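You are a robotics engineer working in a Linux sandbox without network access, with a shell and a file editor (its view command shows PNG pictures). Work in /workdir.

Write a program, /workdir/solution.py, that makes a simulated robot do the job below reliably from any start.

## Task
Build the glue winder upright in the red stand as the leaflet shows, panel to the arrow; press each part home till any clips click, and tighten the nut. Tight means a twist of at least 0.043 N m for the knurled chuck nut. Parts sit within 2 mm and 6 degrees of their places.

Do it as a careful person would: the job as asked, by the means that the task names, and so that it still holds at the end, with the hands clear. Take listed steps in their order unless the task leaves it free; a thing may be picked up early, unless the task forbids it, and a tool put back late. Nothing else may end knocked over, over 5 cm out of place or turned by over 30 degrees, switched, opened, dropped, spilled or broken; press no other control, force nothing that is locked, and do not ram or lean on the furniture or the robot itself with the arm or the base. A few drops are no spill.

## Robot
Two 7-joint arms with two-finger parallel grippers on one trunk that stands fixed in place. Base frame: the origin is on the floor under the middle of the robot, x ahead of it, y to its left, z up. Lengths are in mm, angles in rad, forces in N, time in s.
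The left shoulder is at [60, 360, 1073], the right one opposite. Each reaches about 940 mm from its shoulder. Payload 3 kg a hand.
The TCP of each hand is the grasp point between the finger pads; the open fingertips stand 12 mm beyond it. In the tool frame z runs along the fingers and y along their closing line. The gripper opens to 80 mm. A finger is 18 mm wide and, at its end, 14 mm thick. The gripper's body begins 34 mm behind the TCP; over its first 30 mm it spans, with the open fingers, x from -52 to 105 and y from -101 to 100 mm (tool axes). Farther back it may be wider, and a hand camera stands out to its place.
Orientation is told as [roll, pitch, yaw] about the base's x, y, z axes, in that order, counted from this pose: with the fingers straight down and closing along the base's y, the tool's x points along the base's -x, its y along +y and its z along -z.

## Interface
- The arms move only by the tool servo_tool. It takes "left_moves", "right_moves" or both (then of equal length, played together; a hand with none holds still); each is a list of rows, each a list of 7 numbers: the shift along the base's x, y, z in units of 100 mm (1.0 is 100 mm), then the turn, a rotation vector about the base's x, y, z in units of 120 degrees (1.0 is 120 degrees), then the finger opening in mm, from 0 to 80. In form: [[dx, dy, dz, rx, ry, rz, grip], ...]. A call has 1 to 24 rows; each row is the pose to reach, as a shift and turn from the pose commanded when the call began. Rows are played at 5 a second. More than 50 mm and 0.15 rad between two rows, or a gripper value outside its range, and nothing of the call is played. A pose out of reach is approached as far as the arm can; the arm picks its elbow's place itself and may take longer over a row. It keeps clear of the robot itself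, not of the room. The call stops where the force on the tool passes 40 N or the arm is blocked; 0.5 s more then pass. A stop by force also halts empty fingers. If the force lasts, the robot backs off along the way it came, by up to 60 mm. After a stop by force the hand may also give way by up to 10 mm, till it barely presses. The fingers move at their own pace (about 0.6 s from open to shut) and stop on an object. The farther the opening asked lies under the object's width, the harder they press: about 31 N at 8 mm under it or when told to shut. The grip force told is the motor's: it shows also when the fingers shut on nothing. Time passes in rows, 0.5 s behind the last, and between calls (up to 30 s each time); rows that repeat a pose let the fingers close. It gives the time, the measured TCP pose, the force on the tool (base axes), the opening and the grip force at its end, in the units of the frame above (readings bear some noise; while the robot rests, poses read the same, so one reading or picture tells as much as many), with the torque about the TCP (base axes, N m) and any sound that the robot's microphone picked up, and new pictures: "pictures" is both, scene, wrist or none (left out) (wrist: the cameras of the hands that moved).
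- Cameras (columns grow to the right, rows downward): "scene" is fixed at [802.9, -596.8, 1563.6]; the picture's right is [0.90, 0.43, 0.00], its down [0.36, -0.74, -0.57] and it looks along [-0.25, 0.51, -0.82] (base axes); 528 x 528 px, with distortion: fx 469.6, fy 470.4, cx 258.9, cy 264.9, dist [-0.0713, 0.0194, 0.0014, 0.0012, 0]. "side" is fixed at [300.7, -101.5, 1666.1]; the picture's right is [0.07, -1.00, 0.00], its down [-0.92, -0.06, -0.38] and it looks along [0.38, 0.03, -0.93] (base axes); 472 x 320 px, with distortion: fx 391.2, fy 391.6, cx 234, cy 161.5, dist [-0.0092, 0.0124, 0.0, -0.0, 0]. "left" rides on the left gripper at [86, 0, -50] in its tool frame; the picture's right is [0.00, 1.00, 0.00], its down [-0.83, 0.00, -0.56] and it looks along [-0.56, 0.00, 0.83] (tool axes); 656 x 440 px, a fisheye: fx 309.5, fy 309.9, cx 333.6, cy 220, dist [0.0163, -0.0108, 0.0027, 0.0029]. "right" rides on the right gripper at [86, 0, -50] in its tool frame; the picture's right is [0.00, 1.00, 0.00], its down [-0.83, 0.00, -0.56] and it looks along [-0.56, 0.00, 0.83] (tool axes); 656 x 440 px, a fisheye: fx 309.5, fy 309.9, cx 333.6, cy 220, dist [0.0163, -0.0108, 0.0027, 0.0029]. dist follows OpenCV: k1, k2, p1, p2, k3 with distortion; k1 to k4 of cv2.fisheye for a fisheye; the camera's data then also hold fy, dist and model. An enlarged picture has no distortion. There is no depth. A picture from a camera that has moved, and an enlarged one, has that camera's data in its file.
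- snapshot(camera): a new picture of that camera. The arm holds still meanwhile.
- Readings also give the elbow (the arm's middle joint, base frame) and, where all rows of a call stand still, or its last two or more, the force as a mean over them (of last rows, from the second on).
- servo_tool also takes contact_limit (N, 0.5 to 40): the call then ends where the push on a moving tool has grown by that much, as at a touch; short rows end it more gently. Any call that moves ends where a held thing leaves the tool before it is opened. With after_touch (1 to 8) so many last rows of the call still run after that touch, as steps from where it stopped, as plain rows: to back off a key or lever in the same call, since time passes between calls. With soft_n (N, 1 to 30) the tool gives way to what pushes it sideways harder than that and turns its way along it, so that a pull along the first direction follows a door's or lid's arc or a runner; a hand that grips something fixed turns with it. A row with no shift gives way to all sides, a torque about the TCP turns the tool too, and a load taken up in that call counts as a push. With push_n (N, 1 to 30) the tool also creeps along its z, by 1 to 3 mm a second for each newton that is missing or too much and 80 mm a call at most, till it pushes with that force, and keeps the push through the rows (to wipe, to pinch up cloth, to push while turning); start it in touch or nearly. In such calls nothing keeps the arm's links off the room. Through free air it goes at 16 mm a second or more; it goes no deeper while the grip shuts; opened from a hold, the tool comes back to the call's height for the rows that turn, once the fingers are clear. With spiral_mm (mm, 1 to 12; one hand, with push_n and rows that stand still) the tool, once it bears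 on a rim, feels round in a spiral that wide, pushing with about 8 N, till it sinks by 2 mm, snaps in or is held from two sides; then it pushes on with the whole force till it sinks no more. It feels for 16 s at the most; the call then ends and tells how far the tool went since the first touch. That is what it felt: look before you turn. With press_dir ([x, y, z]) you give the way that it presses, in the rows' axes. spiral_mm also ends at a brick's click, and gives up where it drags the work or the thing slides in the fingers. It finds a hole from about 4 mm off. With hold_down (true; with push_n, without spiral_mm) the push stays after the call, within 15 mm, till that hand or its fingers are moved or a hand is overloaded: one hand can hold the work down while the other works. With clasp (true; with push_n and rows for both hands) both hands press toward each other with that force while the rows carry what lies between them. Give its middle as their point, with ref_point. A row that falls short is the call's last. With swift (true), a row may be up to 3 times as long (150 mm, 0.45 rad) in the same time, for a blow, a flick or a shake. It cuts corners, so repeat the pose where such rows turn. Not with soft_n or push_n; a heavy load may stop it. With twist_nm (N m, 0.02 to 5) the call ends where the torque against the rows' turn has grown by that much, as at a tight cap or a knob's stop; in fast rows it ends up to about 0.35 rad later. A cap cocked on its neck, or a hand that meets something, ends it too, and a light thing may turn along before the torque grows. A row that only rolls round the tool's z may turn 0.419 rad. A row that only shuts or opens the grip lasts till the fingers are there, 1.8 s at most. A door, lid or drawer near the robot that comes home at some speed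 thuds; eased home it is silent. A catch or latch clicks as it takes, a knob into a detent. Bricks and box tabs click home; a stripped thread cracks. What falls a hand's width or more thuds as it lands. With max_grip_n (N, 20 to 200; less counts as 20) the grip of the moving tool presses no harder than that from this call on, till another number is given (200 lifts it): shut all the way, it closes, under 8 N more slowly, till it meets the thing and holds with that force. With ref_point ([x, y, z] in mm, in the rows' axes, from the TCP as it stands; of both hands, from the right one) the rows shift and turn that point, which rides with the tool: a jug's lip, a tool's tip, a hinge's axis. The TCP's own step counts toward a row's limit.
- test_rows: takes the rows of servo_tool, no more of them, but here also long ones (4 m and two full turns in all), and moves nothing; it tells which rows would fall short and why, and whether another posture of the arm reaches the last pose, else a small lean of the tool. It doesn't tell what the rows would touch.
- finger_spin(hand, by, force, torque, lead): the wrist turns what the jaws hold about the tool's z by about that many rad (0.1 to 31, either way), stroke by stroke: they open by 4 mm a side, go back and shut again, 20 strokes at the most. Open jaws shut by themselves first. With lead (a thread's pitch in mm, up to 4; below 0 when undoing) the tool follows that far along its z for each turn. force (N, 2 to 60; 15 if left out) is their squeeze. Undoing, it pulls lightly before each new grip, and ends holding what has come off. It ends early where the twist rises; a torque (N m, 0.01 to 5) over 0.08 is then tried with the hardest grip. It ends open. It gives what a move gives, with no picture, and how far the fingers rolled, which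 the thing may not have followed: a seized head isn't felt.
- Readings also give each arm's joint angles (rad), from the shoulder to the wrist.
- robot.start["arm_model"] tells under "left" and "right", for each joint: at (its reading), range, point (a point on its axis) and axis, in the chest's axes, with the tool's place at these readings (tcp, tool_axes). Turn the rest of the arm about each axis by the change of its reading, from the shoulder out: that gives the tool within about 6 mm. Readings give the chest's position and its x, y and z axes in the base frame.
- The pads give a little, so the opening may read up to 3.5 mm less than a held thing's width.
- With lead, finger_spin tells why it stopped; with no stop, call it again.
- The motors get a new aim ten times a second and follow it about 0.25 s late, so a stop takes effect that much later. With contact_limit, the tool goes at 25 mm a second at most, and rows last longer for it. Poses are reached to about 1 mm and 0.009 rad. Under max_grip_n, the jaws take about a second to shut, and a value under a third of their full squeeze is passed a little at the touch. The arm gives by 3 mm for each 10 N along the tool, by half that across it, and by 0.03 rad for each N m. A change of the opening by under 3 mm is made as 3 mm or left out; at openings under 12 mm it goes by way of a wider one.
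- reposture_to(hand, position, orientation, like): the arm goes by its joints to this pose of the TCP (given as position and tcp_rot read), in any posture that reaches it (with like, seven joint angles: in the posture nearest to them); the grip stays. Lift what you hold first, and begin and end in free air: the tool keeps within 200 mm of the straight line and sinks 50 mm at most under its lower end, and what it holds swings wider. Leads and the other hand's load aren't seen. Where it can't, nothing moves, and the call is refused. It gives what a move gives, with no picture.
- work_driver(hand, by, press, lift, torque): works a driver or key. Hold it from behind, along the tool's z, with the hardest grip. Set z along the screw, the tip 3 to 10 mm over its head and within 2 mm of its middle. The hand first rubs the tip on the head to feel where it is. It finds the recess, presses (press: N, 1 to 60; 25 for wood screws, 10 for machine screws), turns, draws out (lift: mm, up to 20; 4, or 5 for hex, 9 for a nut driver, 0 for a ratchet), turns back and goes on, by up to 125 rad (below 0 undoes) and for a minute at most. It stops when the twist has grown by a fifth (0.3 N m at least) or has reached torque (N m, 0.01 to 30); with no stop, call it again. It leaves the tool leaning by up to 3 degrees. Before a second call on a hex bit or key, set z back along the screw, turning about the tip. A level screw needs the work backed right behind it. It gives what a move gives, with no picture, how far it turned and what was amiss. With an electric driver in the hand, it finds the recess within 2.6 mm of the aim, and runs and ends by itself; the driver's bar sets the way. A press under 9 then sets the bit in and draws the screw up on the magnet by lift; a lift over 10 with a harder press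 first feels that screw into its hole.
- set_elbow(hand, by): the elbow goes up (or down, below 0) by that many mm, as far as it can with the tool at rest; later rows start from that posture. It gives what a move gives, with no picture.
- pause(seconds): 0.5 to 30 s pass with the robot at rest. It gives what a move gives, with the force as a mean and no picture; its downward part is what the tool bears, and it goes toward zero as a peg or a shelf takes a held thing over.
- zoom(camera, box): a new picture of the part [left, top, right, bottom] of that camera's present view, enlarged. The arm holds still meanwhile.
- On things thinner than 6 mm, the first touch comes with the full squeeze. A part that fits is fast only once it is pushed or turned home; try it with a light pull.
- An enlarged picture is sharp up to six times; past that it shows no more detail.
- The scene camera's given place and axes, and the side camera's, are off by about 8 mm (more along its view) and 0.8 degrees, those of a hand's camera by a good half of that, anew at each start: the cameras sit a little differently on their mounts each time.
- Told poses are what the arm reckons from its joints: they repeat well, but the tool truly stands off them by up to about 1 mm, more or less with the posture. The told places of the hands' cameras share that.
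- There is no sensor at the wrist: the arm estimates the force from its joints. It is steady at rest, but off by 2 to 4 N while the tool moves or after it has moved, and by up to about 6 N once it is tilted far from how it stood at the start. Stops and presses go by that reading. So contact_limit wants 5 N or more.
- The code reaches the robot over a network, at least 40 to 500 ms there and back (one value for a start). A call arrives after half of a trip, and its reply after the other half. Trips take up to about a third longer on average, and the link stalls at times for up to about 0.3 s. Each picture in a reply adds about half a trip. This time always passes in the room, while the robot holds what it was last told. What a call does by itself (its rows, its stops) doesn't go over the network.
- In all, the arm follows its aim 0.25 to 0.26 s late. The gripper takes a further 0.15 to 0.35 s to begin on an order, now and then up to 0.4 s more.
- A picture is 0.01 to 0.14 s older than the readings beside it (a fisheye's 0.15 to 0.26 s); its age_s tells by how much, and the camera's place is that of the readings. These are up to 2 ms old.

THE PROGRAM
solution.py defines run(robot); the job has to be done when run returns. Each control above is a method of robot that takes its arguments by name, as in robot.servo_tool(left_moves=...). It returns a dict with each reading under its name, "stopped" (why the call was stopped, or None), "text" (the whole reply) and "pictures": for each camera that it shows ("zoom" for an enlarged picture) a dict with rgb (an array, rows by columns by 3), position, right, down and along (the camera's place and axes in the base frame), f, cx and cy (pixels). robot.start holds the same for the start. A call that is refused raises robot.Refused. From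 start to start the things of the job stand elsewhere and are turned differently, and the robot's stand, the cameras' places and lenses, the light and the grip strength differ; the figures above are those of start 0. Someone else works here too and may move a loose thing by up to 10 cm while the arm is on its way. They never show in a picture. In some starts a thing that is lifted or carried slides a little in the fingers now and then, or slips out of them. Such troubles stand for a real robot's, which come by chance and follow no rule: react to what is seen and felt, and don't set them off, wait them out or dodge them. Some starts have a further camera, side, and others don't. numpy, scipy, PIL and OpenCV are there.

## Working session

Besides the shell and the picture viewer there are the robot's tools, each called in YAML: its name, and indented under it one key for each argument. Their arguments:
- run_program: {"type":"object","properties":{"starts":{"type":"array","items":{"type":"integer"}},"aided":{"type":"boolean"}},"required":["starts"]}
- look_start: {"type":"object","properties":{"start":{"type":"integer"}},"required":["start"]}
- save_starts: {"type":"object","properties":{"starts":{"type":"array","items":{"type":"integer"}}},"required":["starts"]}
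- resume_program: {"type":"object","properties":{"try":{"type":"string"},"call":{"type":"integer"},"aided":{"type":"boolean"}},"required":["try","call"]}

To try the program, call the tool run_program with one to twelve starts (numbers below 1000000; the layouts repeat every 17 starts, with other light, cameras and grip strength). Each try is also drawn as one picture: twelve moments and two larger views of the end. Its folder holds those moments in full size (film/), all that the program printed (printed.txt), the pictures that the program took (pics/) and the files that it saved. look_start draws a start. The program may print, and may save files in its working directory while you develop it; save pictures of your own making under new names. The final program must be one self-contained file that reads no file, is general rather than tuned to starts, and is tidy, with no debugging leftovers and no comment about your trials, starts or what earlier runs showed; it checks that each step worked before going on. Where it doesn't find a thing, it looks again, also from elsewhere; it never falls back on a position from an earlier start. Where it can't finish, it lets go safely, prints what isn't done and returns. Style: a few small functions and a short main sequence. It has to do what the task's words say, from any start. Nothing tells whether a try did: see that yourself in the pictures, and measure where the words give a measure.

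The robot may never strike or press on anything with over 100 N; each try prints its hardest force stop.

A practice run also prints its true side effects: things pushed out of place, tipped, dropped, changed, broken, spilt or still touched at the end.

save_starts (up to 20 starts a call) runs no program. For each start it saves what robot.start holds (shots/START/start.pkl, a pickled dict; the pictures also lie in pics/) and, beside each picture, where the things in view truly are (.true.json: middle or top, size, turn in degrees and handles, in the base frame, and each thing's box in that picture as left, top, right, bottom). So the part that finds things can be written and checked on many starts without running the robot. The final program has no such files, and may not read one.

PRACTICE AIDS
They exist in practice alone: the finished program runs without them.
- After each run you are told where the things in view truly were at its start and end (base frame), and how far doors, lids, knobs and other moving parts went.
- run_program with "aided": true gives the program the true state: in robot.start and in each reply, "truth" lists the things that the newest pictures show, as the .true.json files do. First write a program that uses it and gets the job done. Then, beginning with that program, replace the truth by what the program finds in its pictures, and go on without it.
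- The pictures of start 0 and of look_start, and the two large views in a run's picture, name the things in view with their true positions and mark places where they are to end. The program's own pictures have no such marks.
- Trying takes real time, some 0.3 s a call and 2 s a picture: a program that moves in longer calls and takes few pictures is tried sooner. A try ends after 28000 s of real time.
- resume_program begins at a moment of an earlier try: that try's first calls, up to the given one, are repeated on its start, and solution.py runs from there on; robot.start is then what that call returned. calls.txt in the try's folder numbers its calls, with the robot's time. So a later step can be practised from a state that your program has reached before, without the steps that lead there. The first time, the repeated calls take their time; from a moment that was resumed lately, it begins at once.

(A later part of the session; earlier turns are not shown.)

View /tmp/a.jpg

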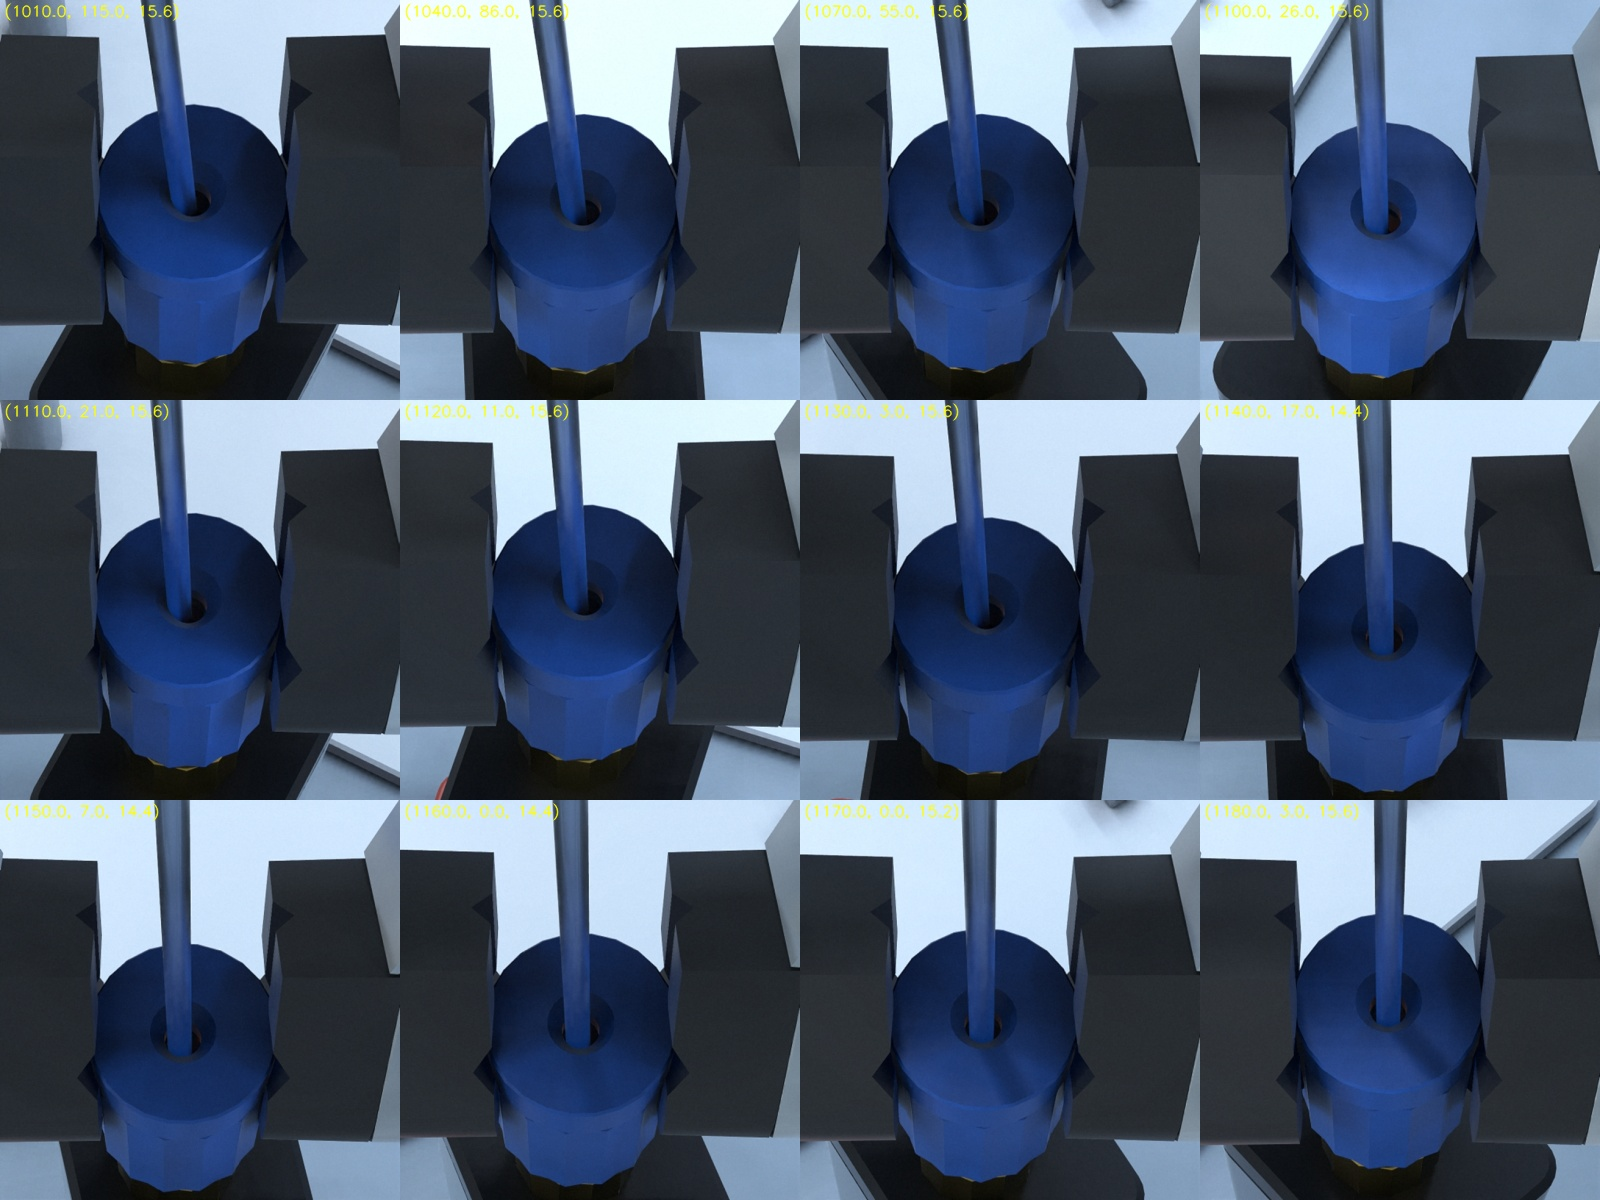

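```bash
cd /workdir; ls; ls src dev; wc -l src/*.py; cat src/a_head.py src/b_shape.py src/c_parts.py
```

```text
dev
pics
runs
shots
solution.py
src
src_0230
start0
summ.py
dev:
F.pkl
P0.pkl
base0.py
bench.py
bench2.py
board.py
cal1.pkl
cal1.py
cal2.pkl
cal2.py
cal3.py
col1.pkl
col1.py
crop1.py
det1.py
det2.py
det3.py
det4.py
dims.py
dry.py
dryall.sh
e1.py
e2.py
e3.py
e4.py
e5.py
e6.py
e7.py
e8.py
e9.py
fit3.pkl
fitdims.py
harness.py
harness2.py
kit.py
lay.py
layouts.pkl
leaf.py
lib.py
m1.py
m2.py
m3.py
mk.sh
mont.py
n.py
plan1.py
plan2.py
plan3.py
rect.py
res.sh
resume0.pkl
resume35.pkl
resurvey.py
rib.py
room18.pkl
room19.pkl
room20.pkl
room21.pkl
room22.pkl
room23.pkl
room24.pkl
room25.pkl
room26.pkl
room29.pkl
room31.pkl
room33.pkl
specs.py
stands.py
tiles.py
tri.py
tri2.py
tri3.py
tri4.py
tri5.py
tri6.py
tri7.py
v.py
why.py
why2.py

src:
a_head.py
b_shape.py
c_models.py
c_parts.py
d_vision.py
d_wsearch.py
e_arm.py
f_room.py
h_survey.py
i_plan.py
j_hands.py
k_build.py
   77 src/a_head.py
  150 src/b_shape.py
   95 src/c_models.py
   66 src/c_parts.py
  205 src/d_vision.py
   69 src/d_wsearch.py
  176 src/e_arm.py
  172 src/f_room.py
  130 src/h_survey.py
  204 src/i_plan.py
  112 src/j_hands.py
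  195 src/k_build.py
 1651 total
"""Builds the glue winder in the red stand, part by part, as its leaflet shows.

Every part has a small 3D model. Its pose is found by fitting the model's edges to enlarged pictures of the
hand cameras. One hand carries a part, the other one looks on, and each step is checked before the next begins.
Lengths are in mm, forces in N, and poses are 4 x 4 matrices in the base frame.
"""
import itertools
from dataclasses import dataclass, replace

import cv2
import numpy as np
from scipy.spatial import cKDTree
from scipy.spatial.transform import Rotation

X, Y, Z = np.eye(3)


class Trouble(Exception):
    """A step did not work."""


# ---------------------------------------------------------------- poses

def pose(at=(0, 0, 0), rot=np.eye(3)):
    matrix = np.eye(4)
    matrix[:3, :3], matrix[:3, 3] = rot, at
    return matrix


def shift(x=0.0, y=0.0, z=0.0):
    return pose((x, y, z))


def turn(axis, degrees):
    return pose(rot=Rotation.from_rotvec(np.radians(degrees) * np.asarray(axis, float)).as_matrix())


def about(point, rotation):
    """The same turn, with its axis through the point."""
    return pose(point) @ rotation @ pose(-np.asarray(point))


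def nudge(step):
    """The pose for a shift and a rotation vector, six numbers in all."""
    return pose(step[:3], Rotation.from_rotvec(step[3:]).as_matrix())


def inverse(p):
    return pose(-p[:3, :3].T @ p[:3, 3], p[:3, :3].T)


def apply(p, points):
    return np.asarray(points, float) @ p[:3, :3].T + p[:3, 3]


def unit(v):
    v = np.asarray(v, float)
    return v / (np.linalg.norm(v, axis=-1, keepdims=True) + 1e-12)


def rotvec(a, b):
    """The rotation vector that turns pose a into pose b, in the base's axes."""
    return Rotation.from_matrix(b[:3, :3] @ a[:3, :3].T).as_rotvec()


def angle(a, b):
    return np.degrees(np.linalg.norm(rotvec(a, b)))


def distance(a, b):
    return np.linalg.norm(a[:3, 3] - b[:3, 3])


def heading(v):
    return np.degrees(np.arctan2(v[1], v[0]))


# ---------------------------------------------------------------- shapes

# The ranges of hue (degrees), saturation and brightness in which each colour may show.
COLOURS = {
    "red": ((-12, 12), (0.3, 1), (0.15, 1)), "copper": ((10, 32), (0.24, 1), (0.2, 1)),
    "orange": ((17, 35), (0.33, 1), (0.12, 1)), "gold": ((38, 62), (0.26, 1), (0.12, 1)),
    "green": ((125, 180), (0.25, 1), (0.08, 1)), "blue": ((212, 232), (0.45, 1), (0.22, 1)),
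    "black": ((-30, 330), (0, 0.5), (0, 0.33)), "white": ((-30, 330), (0, 0.19), (0.25, 1)),
    "steel": ((-30, 330), (0, 0.38), (0.3, 1)), "grey": ((-30, 330), (0, 0.38), (0.2, 1)),
    "any": ((-30, 330), (0, 1), (0, 1)),
}


def outline(z, a, b=None, r=None):
    """28 points round a rounded rectangle a x b at height z, or round a circle of diameter a."""
    b, r = (a, a / 2) if b is None else (b, r)
    arc = np.radians(np.arange(4)[:, None] * 90 + np.linspace(0, 90, 7)).ravel()
    corner = np.repeat([[1, 1], [-1, 1], [-1, -1], [1, -1]], 7, axis=0) * (a / 2 - r, b / 2 - r)
    return np.c_[corner + r * np.c_[np.cos(arc), np.sin(arc)], np.full(28, float(z))]


def solid(*profile, at=np.eye(4)):
    """A skin over outlines, listed from the bottom's middle outward and up; a word sets the colour from there on."""
    rings, colours, colour = [], [], None
    for item in profile:
        if isinstance(item, str):
            colour = item
        else:
            rings.append(apply(at, outline(*item) if isinstance(item, tuple) else item))
            colours.append(colour)
    return np.array(rings), colours[1:]


def patch(colour, corners, at):
    """A flat, printed mark with these corners (anticlockwise), just over the plane z = 0 of the pose."""
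    ring = np.asarray(corners, float)[np.arange(28) * len(corners) // 28, :2]
    return solid(colour, np.c_[ring, np.zeros(28)], np.tile([*ring.mean(axis=0), 0], (28, 1)), at=at @ shift(z=0.05))


class Shape:
    """The triangles of some solids, with dots on their faces and points on all edges that may show in a picture."""

    def __init__(self, *solids, spacing=1.0, dots=300):
        triangles, self.colours, edges = [], [], []
        for rings, colours in solids:
            ahead = np.roll(rings, -1, axis=1)
            normals = unit(np.cross(ahead[1:] - rings[:-1], rings[1:] - ahead[:-1]))
            for i, colour in enumerate(colours):
                for corners in ((rings[i], ahead[i], ahead[i + 1]), (rings[i], ahead[i + 1], rings[i + 1])):
                    band = np.stack(corners, axis=1)
                    band = band[np.linalg.norm(np.cross(band[:, 1] - band[:, 0], band[:, 2] - band[:, 0]), axis=1) > 1e-6]
                    triangles.append(band)
                    self.colours += [colour] * len(band)
                real = np.flatnonzero(np.linalg.norm(normals[i], axis=1) > 0.5)
                edges += [(rings[i, k], rings[i + 1, k], normals[i, j], normals[i, k], False)
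                          for j, k in zip(np.roll(real, 1), real)]
            for i in range(len(rings)):
                below, above = max(i - 1, 0), min(i, len(colours) - 1)
                border = below == above or colours[below] != colours[above]
                edges += [(p, q, m, n, border) for p, q, m, n in zip(rings[i], ahead[i], normals[below], normals[above])]
        self.triangles, self.colours = np.concatenate(triangles), np.array(self.colours)
        self.low, self.high = self.triangles.min(axis=(0, 1)), self.triangles.max(axis=(0, 1))
        self.middle, self.radius = (self.low + self.high) / 2, np.linalg.norm(self.high - self.low) / 2
        self._sample([e for e in edges if np.linalg.norm(e[1] - e[0]) > 1e-3], spacing)
        self._sprinkle(dots)
        self.sketches = {}

    def _sprinkle(self, count):
        first, second, third = self.triangles.transpose(1, 0, 2)
        normals = np.cross(second - first, third - first)
        areas = np.cumsum(np.linalg.norm(normals, axis=1))
        face = np.searchsorted(areas, (np.arange(count) + 0.5) / count * areas[-1])
        shares = np.random.default_rng(0).dirichlet([1, 1, 1], count)
        self.dots, self.normals = np.einsum("nk,nkj->nj", shares, self.triangles[face]), unit(normals[face])
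        self.dot_colours = np.array([list(COLOURS).index(colour) for colour in self.colours[face]])

    def _sample(self, edges, spacing):
        start, end, first, second, border = map(np.array, zip(*edges))
        length = np.linalg.norm(end - start, axis=1)
        count = np.ceil(length / spacing).astype(int)
        edge = np.repeat(np.arange(len(count)), count)
        share = (np.arange(len(edge)) - np.repeat(np.cumsum(count) - count, count) + 0.5) / count[edge]
        self.points = start[edge] + share[:, None] * (end - start)[edge]
        self.tangents, self.lengths = unit(end - start)[edge], (length / count)[edge]
        self.sides = np.stack([first[edge], second[edge]])
        self.marked = (border | (np.sum(first * second, axis=1) < 0.8))[edge]

    def first_hits(self, eye, rays):
        """How far along each ray from the eye the shape is met, in ray lengths, and on which triangle."""
        corners = self.triangles - eye
        walls = np.cross(corners[:, [2, 0, 1]], corners[:, [1, 2, 0]])
        volume = np.sum(walls[:, 0] * corners[:, 0], axis=1)
        facing = np.flatnonzero(volume > 1e-6)
        if not len(facing):
            return np.full(len(rays), np.inf), np.zeros(len(rays), int)
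        shares = [rays @ (walls[facing, k] / volume[facing, None]).T for k in range(3)]
        nearness = np.where((shares[0] >= 0) & (shares[1] >= 0) & (shares[2] >= 0), sum(shares), 0)
        return 1 / np.maximum(nearness.max(axis=1), 1e-9), facing[nearness.argmax(axis=1)]

    def edges_from(self, eye):
        """The numbers of the edge points that show from the eye, and how much each counts."""
        facing = np.sum(self.sides * (eye - self.points), axis=2) > 0
        rim = facing[0] != facing[1]
        chosen = np.flatnonzero(rim | (self.marked & facing[0]))
        chosen = chosen[~self.hides(eye, self.points[chosen])]
        return chosen, self.lengths[chosen] * np.where(rim[chosen], 1, 0.5)

    def dots_from(self, eye):
        chosen = np.flatnonzero(np.sum(unit(eye - self.dots) * self.normals, axis=1) > 0.2)
        return chosen[~self.hides(eye, self.dots[chosen])]

    def sketch_from(self, eye):
        """Fewer edge points with their weights, and dots, as they show from about there; kept for the next time."""
        away = np.linalg.norm(eye - self.middle)
        key = (*np.round(7 * (eye - self.middle) / away), np.round(np.log(away)))
        if key not in self.sketches:
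            chosen, weights = self.edges_from(eye)
            shares = np.searchsorted(np.cumsum(weights), (np.arange(160) + 0.5) / 160 * weights.sum())
            kept, counts = np.unique(chosen[shares], return_counts=True)
            self.sketches[key] = kept, counts, self.dots_from(eye)
        return self.sketches[key]

    def hides(self, eye, points):
        rays = points - eye
        return (1 - self.first_hits(eye, rays)[0]) * np.linalg.norm(rays, axis=1) > 0.25


@dataclass(eq=False)
class Thing:
    """A shape at a pose."""
    shape: Shape
    pose: np.ndarray

    @property
    def middle(self):
        return apply(self.pose, self.shape.middle)

    @property
    def dots(self):
        return apply(self.pose, self.shape.dots)

    def hides(self, eye, points):
        back = inverse(self.pose)
        eye, points = apply(back, eye), apply(back, points)
        rays = unit(points - eye)
        near = np.linalg.norm(np.cross(rays, self.shape.middle - eye), axis=1) < self.shape.radius
        hidden = np.zeros(len(points), bool)
        if near.any():
            hidden[near] = self.shape.hides(eye, points[near])
        return hidden

UPRIGHT, UPSIDE_DOWN, ON_FRONT, ON_BACK, ON_SIDE = np.eye(4), turn(X, 180), turn(X, 90), turn(X, -90), turn(Y, 90)


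@dataclass(eq=False)
class Part:
    """What the leaflet tells of a part. Heights on it count from its bottom, those in the build from the stand's foot."""
    name: str
    colour: str  # by which it is sought
    seat: float  # the height of its bottom over that of its last gate
    gates: dict  # the parts that guide it on its way down, each with the height on it where that begins
    tips: tuple  # the heights on it at which the fingertips may end, the best first
    top: float  # the height up to which the pads can hold it
    sides: tuple = ()  # the turns of a hand that closes along its y at which it fits the fingers; none if it is round
    press: float = 4.0
    drops: bool = False  # whether it has to be let go at its gate, as the fingers can't follow it
    lean: float = 5.0  # how many degrees it may lean at its seat
    rests: tuple = (UPRIGHT,)  # how it is likely to lie
    mark: float = None  # the height up to which it catches the eye, if not all of it does

    @property
    def shape(self):
        return SHAPES[self.name]

    @property
    def base(self):
        return list(self.gates)[-1]

    @property
    def travel(self):
        """How far it goes down from the mouth of its last gate."""
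        return self.gates[self.base] - self.seat

    def width(self, side):
        """How wide it is between the pads of a hand that is turned by side."""
        corners = self.shape.triangles.reshape(-1, 3)
        return 2 * np.max(corners[corners[:, 2] > self.tips[0]] @ turn(Z, side)[:3, 1])

    def stances(self, tumbled):
        """The rests and yaws in which to look for it: the likely ones, or all if it may have tumbled."""
        rests = (UPRIGHT, UPSIDE_DOWN, ON_FRONT, *((ON_BACK, ON_SIDE) if self.sides else ())) if tumbled else self.rests
        count = int(np.clip(self.shape.radius, 12, 30))
        return [(rest, 180 * i / count) for rest in rests
                for i in range(2 * count if abs(rest[2, 2]) < 0.5 else count if self.sides else 1)]


ACROSS_Y, EITHER_WAY = (0, 180), (0, 180, 90, 270)
PARTS = {part.name: part for part in [
    Part("tail piece", "black", 14.1, {"stand": 19.25}, (8.6,), 13.1, EITHER_WAY, 8),
    Part("contact board", "blue", 7.1, {"tail piece": 13.1}, (-0.3,), 2.3, ACROSS_Y, drops=True),
    Part("cell sleeve", "white", 9.5, {"tail piece": 13.1}, (12, 19, 5), 27.1, EITHER_WAY, 26, rests=(ON_FRONT,)),
    Part("cell", "green", 0.8, {"cell sleeve": 27.1}, (28.5, 8), 32.3, rests=(UPRIGHT, ON_FRONT)),
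    Part("control board", "green", 34.55, {"cell sleeve": 41.8}, (-2.5, 0), 2.45, ACROSS_Y),
    Part("motor mount", "orange", 37.95, {"cell sleeve": 41.8}, (2, 9), 13.9, EITHER_WAY, 22),
    Part("motor", "steel", 5.1, {"motor mount": 13.9}, (10.5, 15), 20.4, EITHER_WAY, 6),
    Part("gearbox", "gold", 15.5, {"motor": 22.85}, (3, 14), 18.3, EITHER_WAY, 6),
    Part("bearing", "blue", 18.4, {"gearbox": 43.4}, (0.8,), 5.2),
    Part("housing", "grey", 7.1, {"gearbox": 18.35, "motor mount": 13.9, "tail piece": 13.1}, (64, 40, 10), 90,
         EITHER_WAY, 23, rests=(ON_FRONT, ON_BACK), mark=24),
    Part("nose piece", "black", 84.4, {"gearbox": 43.4, "housing": 90}, (6.6,), 10.4, EITHER_WAY, 23),
    Part("chuck body", "gold", 35.6, {"gearbox": 43.4}, (0.8,), 10, press=23, rests=(ON_FRONT,)),
    Part("collet", "copper", 9.7, {"chuck body": 18.7}, (10.2,), 13.1, lean=7),
    Part("rod", "steel", 0.4, {"collet": 13.15}, (66, 40), 94, press=5, lean=10),
    Part("nut", "blue", 10.0, {"rod": 80, "chuck body": 18.7}, (3, 9), 15.6),
]}
ON_THE_SHAFT = ("motor", "gearbox", "bearing", "nose piece")
```

```bash
cd /workdir; cat src/k_build.py; cat dev/e8.py
```

```text
# ---------------------------------------------------------------- building

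def watch(room, arm, point):
    """Brings the other arm's camera to where it sees the point past this arm's hand and fingers."""
    def cost(off, azimuth, elevation, away):
        ray = point + np.arange(-away, 0, 8)[:, None] * apply(turn(Z, azimuth) @ turn(Y, elevation), X)
        return (abs(off - 45) / 15 + away / 150 + abs(elevation - 24) / 10 + abs((azimuth - facing + 180) % 360 - 180) / 60
                + max(15 - gap(HAND, arm.tool, ray), 0) / 3)

    other, closing = room.other(arm), heading(arm.tool[:3, 1])
    facing = heading(point - other.chain.points[0])
    options = [(off, azimuth, elevation, away)
               for off in (45, 35, 55, 25, 65) for azimuth in closing + np.array([off, -off, 180 + off, 180 - off])
               for elevation in (24, 32, 40) for away in (250, 320, 400, 480, 600)]
    stations = [option[1:] for option in sorted(options, key=lambda option: cost(*option))]
    if not room.go_to_see(other, point, stations):
        room.refold_for(other, other.home)
        if not room.go_to_see(other, point, stations):
            raise Trouble(f"the {other.side} arm finds no place from which to watch the build")


def sight(room, arm, thing, point, radius=38, play=2.0):
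    """Fits the thing and the build to a view of the point by each camera. Tells how well the thing shows."""
    built = [room.things[name] for name in room.built]
    views = [room.look(each, point, radius, [thing, *room.screens()]) for each in (arm, room.other(arm))]
    eye = views[0].eye
    cameras = {view.mount: slack(view.mount.pose, 1.5, spread) for view, spread in zip(views, (0.001, 0.05))}
    lock_on([(view, each) for view in views for each in built], cameras, 4)
    leans = [turn(axis, degrees / max(thing.shape.radius, 15)) for degrees in (150, -150, 300, -300) for axis in (X, Y)]
    best_of(views, thing, leans, play, 3, 2.5 * np.max(play))
    loose = {each: slack(pose(each.middle), 0.15, 0.3) for each in built[1:]}
    shares = fit([(view, each) for each in (thing, *built) for view in views],
                 {**loose, **cameras, thing: slack(pose(thing.middle), np.divide(play, 2), 1.5)}, widths=(0.25, 0.2, 0.15, 0.1, 0.1))
    for each in (thing, *built):
        each.pose = pose(eye - views[0].eye) @ each.pose
    return np.nansum(shares[:2]) / max(np.isfinite(shares[:2]).sum(), 1)


def check_load(room, arm):
    """Finds by both cameras how the part truly sits in the fingers."""
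    held = arm.held()
    for play in (2, 4):
        shown = sight(room, arm, held, held.pose[:3, 3], play=play)
        if shown > 0.33:
            break
    if shown < 0.2:
        raise Trouble(f"the {arm.grasp.part.name} doesn't show between the fingers")
    arm.load.pose = inverse(arm.tool) @ held.pose


def in_line(room, part, gate, height, now):
    """The pose in which the part is in line with the gate and that far over it, and is turned the least from now."""
    at = room.things[gate].pose @ shift(z=part.gates[gate] + height)
    spin = heading((inverse(at) @ now)[:3, 0])
    return at @ turn(Z, 180 * round(spin / 180) if part.sides else spin)


def tool_in_line(room, arm, gate, height):
    return in_line(room, arm.grasp.part, gate, height, arm.held().pose) @ inverse(arm.load.pose)


def height_over(room, arm, gate):
    """How high the held part's bottom is over the mouth of the gate."""
    return (inverse(room.things[gate].pose) @ arm.held().pose)[2, 3] - arm.grasp.part.gates[gate]


def steer(room, arm, gate, heights, aside=(0, 0), **options):
    """Takes the held part through these heights over the gate, in line with it. Tells whether nothing stopped it."""
    aims = [shift(*aside, (arm.tool - arm.aim)[2, 3]) @ arm.aim_for(tool_in_line(room, arm, gate, each)) for each in heights]
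    return not arm.play([*path(arm.aim, aims[0], speed=6), *aims[1:]], rest=1, **options)


def descend(room, arm, gate, height):
    """Lowers the held part, in line with the gate, to that height over it. Tells whether nothing stopped it."""
    now = height_over(room, arm, gate)
    return now < height + 1.5 or steer(room, arm, gate, np.linspace(now, height, int((now - height) / 4) + 2), contact_limit=12)


def enter(room, arm, gate):
    """Lowers the held part into the gate; where it lands on the rim, lifts it and tries again a little aside."""
    for tries in range(18):
        free = descend(room, arm, gate, 3)
        if tries % 3 == 0:
            check_load(room, arm)
        if free:
            steer(room, arm, gate, (3, 1.5, 0, -1.5, -3), apply(turn(Z, 137.5 * tries), 0.2 * np.sqrt(tries) * X)[:2])
        note('  peck',gate,six(inverse(room.things[gate].pose)@arm.held().pose),'h %.2f'%height_over(room, arm, gate),arm.force)
        if height_over(room, arm, gate) < -1.5:
            return
        arm.go([shift(z=3) @ arm.aim, shift(z=6) @ arm.aim], rest=1)
    raise Trouble(f"the {arm.grasp.part.name} doesn't go into the {gate}")


def press(arm, force, depth):
    """Pushes straight down till the force is reached or the hand has sunk that far, and eases off.

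    The arm bends outward under the load, so its aim is drawn back to keep the hand in place."""
    free, start = arm.force, arm.tool[:3, 3]
    inward = unit((arm.chain.points[0] - start) * (1, 1, 0))
    for _ in range(25):
        push, gone = arm.force - free, arm.tool[:3, 3] - start
        if push[2] > force or -gone[2] > depth:
            break
        down = np.clip((force - push[2]) / 2.5, 1.2, 2.5)
        aside = (0.2 * down * inward + 0.15 * push) * (push[2] > 2.5) - 0.7 * gone
        if arm.play([shift(*aside[:2], -down) @ arm.aim], rest=1):
            return
        note('   press gone',arm.tool[:3,3]-start,'lag',(arm.tool-arm.aim)[:3,3],arm.force-free,arm.width,'%.1f'%angle(arm.tool,arm.aim))
    arm.go(path(arm.aim, pose(arm.tool[:3, 3] - 0.3 * Z, arm.aim[:3, :3]), speed=3))


def hold_over(room, move):
    """Brings the part over the build, and the other hand's camera to where it can watch."""
    arm, part = move.arm, move.grasp.part
    goal = in_line(room, part, list(part.gates)[0], 8, move.goal)
    room.move(arm, over(room, arm, goal @ inverse(arm.load.pose), arm.width, 7))
    watch(room, arm, goal[:3, 3])
    check_load(room, arm)


def push_in(room, arm):
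    """Takes the held part through its gates and presses it home."""
    part = arm.grasp.part
    for gate in part.gates:
        enter(room, arm, gate)
    descend(room, arm, part.base, 4 - part.travel)
    note('   press from %.2f'%(height_over(room, arm, part.base)+part.travel))
    press(arm, part.press, height_over(room, arm, part.base) + part.travel + 5)


def drop_in(room, arm):
    """Lets the held part slide into a pocket that is too narrow for the fingers, from just over its rim."""
    part = arm.grasp.part
    descend(room, arm, part.base, 3)
    check_load(room, arm)
    tool = tool_in_line(room, arm, part.base, 0)
    rim = room.things[part.base].pose[2, 3] + part.gates[part.base]
    arm.home_in(shift(z=max(rim + 0.2 - lowest(arm.grasp.boxes, tool), 0)) @ tool, within=0.25)
    thing = let_go(room, arm)
    thing.pose = in_line(room, part, part.base, -part.travel, thing.pose)


def press_on_top(room, arm, part):
    """Presses on the part with the fingertips, or with one of them if it lies in a pocket. Gives the arm that did it."""
    corners, thing = part.shape.triangles.reshape(-1, 3), room.things[part.name]
    radii = np.hypot(*corners[:, :2].T)
    opening = 40 if part.drops else 7 if part.name in ON_THE_SHAFT else 0
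    crown = corners[radii > 3.6 * (part.name in ON_THE_SHAFT), 2].max() + FINGER.high[2]
    at = pose(apply(thing.pose, crown * Z), room.things["stand"].pose[:3, :3])
    tools = [at @ turn(Z, side) @ DOWNWARD @ shift(y=27 * part.drops) for side in ((0, 180) if part.drops else (90, 270))]
    options = [(each.effort(tool) + (each is not arm), each, tool)
               for each in room.arms for tool in tools if each.chain.reach(tool) is not None]
    if not options:
        raise Trouble(f"no hand gets over the {part.name}")
    _, arm, tool = min(options, key=lambda option: option[0])
    room.move(arm, over(room, arm, tool, opening, 8), opening, rest=1)
    arm.home_in(shift(z=2 + 2 * part.drops) @ tool)
    press(arm, max(part.press, 8), 12)
    thing.pose[2, 3] += min((arm.tool - tool)[2, 3], 0)
    rise(room, arm, 8)
    return arm


def misfit(room, arm, part):
    """How far the part that was let go shows aside of its seat and over it, and its lean. Zero where it hardly shows."""
    thing = room.things[part.name]
    was = thing.pose
    if sight(room, arm, thing, apply(thing.pose, min(part.shape.middle[2], 20) * Z)) < 0.33:
        thing.pose = was
    at = inverse(room.things[part.base].pose @ shift(z=part.seat)) @ thing.pose
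    note('SEATED',part.name,six(at))
    return np.hypot(*at[:2, 3]), at[2, 3], np.degrees(np.arccos(min(at[2, 2], 1)))


def make_sure(room, arm, part):
    """Checks that the part is home, and presses on it again if it stands too high."""
    for presses in range(3):
        aside, high, lean = misfit(room, arm, part)
        if aside < 2 and high < (1, 1.5, 2)[presses] and lean < part.lean:
            return
        if aside > 4 or high > 12 or presses == 2:
            break
        arm = press_on_top(room, arm, part)
        watch(room, arm, room.things[part.name].middle)
    raise Trouble(f"the {part.name} isn't in its place")


def add_to_build(room, part):
    """Notes the part as built. Its pose is turned to agree with the stand's as far as its shape allows."""
    thing = room.things[part.name]
    spin = heading((inverse(room.things["stand"].pose) @ thing.pose)[:3, 0])
    thing.pose = thing.pose @ turn(Z, -180 * round(spin / 180) if part.sides else -spin)
    room.built.append(part.name)
def arc(room, arm, axis, way, step=7.0, count=21):
    poses, joints, dots = [], arm.joints, room.dots(without=[*room.built,'nut'])
    for degrees in way * step * np.arange(1, count + 1):
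        tool = axis @ turn(Z, degrees) @ inverse(axis) @ arm.aim
        joints = arm.chain.solve(tool, joints, 0.15)
        if joints is None or min(room.links_leeway(arm, joints, dots), room.arms_leeway(arm, joints), gap(HAND, tool, dots) - 10) < 0:
            break
        poses.append(tool)
    return poses
def tq(arm): return np.array(arm.reply[arm.side+'_ft_torque'])
def stack(P,room):
    S=room.things['stand'].pose
    return ' '.join('%s %s/%.1f'%(n[:4],apply(inverse(S),P.truth[n]['centre']).round(1),P.truth[n]['tilt']) for n in room.built[-3:]+['nut'] if n in P.truth)
def yaw(P,arm):
    arm.zoom(arm.tool[:3,3],60); return [P.truth[n]['yaw'] for n in ('nut','chuck body','nose piece')]
def nut_on(room,P,arm):
    part=arm.grasp.part; chuck=room.things['chuck body']; H=lambda: height_over(room,arm,'chuck body')+18.7
    enter(room, arm, 'rod')
    room.park(room.other(arm))
    descend(room, arm, 'chuck body', 6); watch(room,arm,arm.held().pose[:3,3]); check_load(room, arm); steer(room, arm, 'chuck body', (6,3,0,-3))
    press(arm, 4, 16); note('nut rests at %.2f'%H())
    check_load(room, arm); note('nut rests at %.2f'%H(),stack(P,room))
    room.park(room.other(arm)); checkpoint(room,P,'nut on')
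    grasp=arm.grasp; nut=room.things['nut']=arm.held(); at=nut.pose[:3,3].copy(); load=arm.load.pose
    tool0=pose(at,turn(Z,heading(nut.pose[:3,0]))[:3,:3])@inverse(load); axis=pose(at)
    hi=7*len(arc(room,arm,axis,1,7,20)); lo=-7*len(arc(room,arm,axis,-1,7,20)); mid=(hi+lo)/2; note('arc',lo,hi)
    hi=min(hi,mid+60); lo=max(lo,mid-60); total=0; now=0; rec=[]
    def T(a,dz): return shift(z=dz-0.75*total/360)@about(at,turn(Z,a))@tool0
    def swing(to,dz,rest=1,**k):
        nonlocal now
        r=arm.play([T(a,dz) for a in np.linspace(now,to,int(abs(to-now)/7.5)+2)[1:]],rest=rest,**k); now=to; return r
    def state(tag): note(tag,'%.0f'%total,'off',(arm.tool-T(now,0))[:3,3],'%.1f'%np.degrees(rotvec(T(now,0),arm.tool)[2]),'tz %.0f'%(100*tq(arm)@arm.tool[:3,2]),'F',arm.force,arm.width,arm.reply[arm.side+'_finger_force'])
    def regrip():
        arm.go([T(now,0)],grasp.opening+1,rest=1); swing(hi,0); state('  back'); arm.set_grip(0,rest=1,max_grip_n=20); state('  grip')
    arm.load=None
    while total<1000:
        regrip(); d=min(hi-lo,1000-total); total+=d; r=swing(hi-d,-1); state('long'); note('   ',yaw(P,arm),stack(P,room)[-64:])
        if r: return
    for k in range(3):
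        regrip()
        for i in range(11):
            d=10*(i>0); total+=d; r=swing(now-d,-1+0.75*max(total-1080,0)/360,rest=3); state('fine')
            v=room.look(arm,at+10*Z,16); y=[P.truth[n]['yaw'] for n in ('nut','chuck body','nose piece')]
            rec.append(dict(view=pack(v),total=total,yaw=y,width=arm.width,at=at,tool=arm.tool)); pickle.dump(rec,open('rec.pkl','wb'))
            c=np.array(P.truth['nut']['centre'])-at; note('      ',y,c)
            if r or np.hypot(*c[:2])>4.5: break
        if r: break
    arm.go([T(now,0)],grasp.opening+3,rest=3); note(yaw(P,arm),stack(P,room))
    arm.go(path(arm.aim,arm.aim@shift(z=-30),speed=8)); watch(room,arm,nut.middle); nut.pose=shift(z=-2.25)@nut.pose
    sh=sight(room,arm,nut,nut.middle,25); note(' seen',six(inverse(chuck.pose)@nut.pose),'%.2f'%sh,stack(P,room))
def run(robot):
    P,room,c=begin(robot); use(P,room); g=globals(); id0=identify
    def id1(room,parts,views,tumbled=False):
        if not tumbled: pickle.dump(dict(views=[pack(v) for v in views],room=freeze(room),start={k:v for k,v in P.start.items() if k!='truth'},truth=P.truth),open('tiles.pkl','wb'))
        return id0(room,parts,views,tumbled)
    g['identify']=id1
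    try:
        if c is None:
            survey(room); note('missing',[n for n in PARTS if n not in room.things],list(P.last))
            for n in PARTS:
                if n in room.things and n in P.truth and np.linalg.norm(room.things[n].middle-P.truth[n]['centre'])>6: note('WRONG',n,versus(P,n,room.things[n]))
            checkpoint(room,P,'survey')
        for name in [n for n in PARTS if n not in room.built]:
            part=PARTS[name]
            held=[a for a in room.arms if a.load]
            if held: arm=held[0]
            else:
                move=fetch(room,part); arm=move.arm; hold_over(room,move); checkpoint(room,P,'over '+name)
            if name=='nut': nut_on(room,P,arm); break
            if part.drops: drop_in(room,arm)
            else: push_in(room,arm); let_go(room,arm)
            make_sure(room,arm,part); note(stack(P,room))
            add_to_build(room,part); checkpoint(room,P,name)
    except Exception as e:
        import traceback; note(traceback.format_exc()); print(room.built[-1],repr(e)[:200])
```

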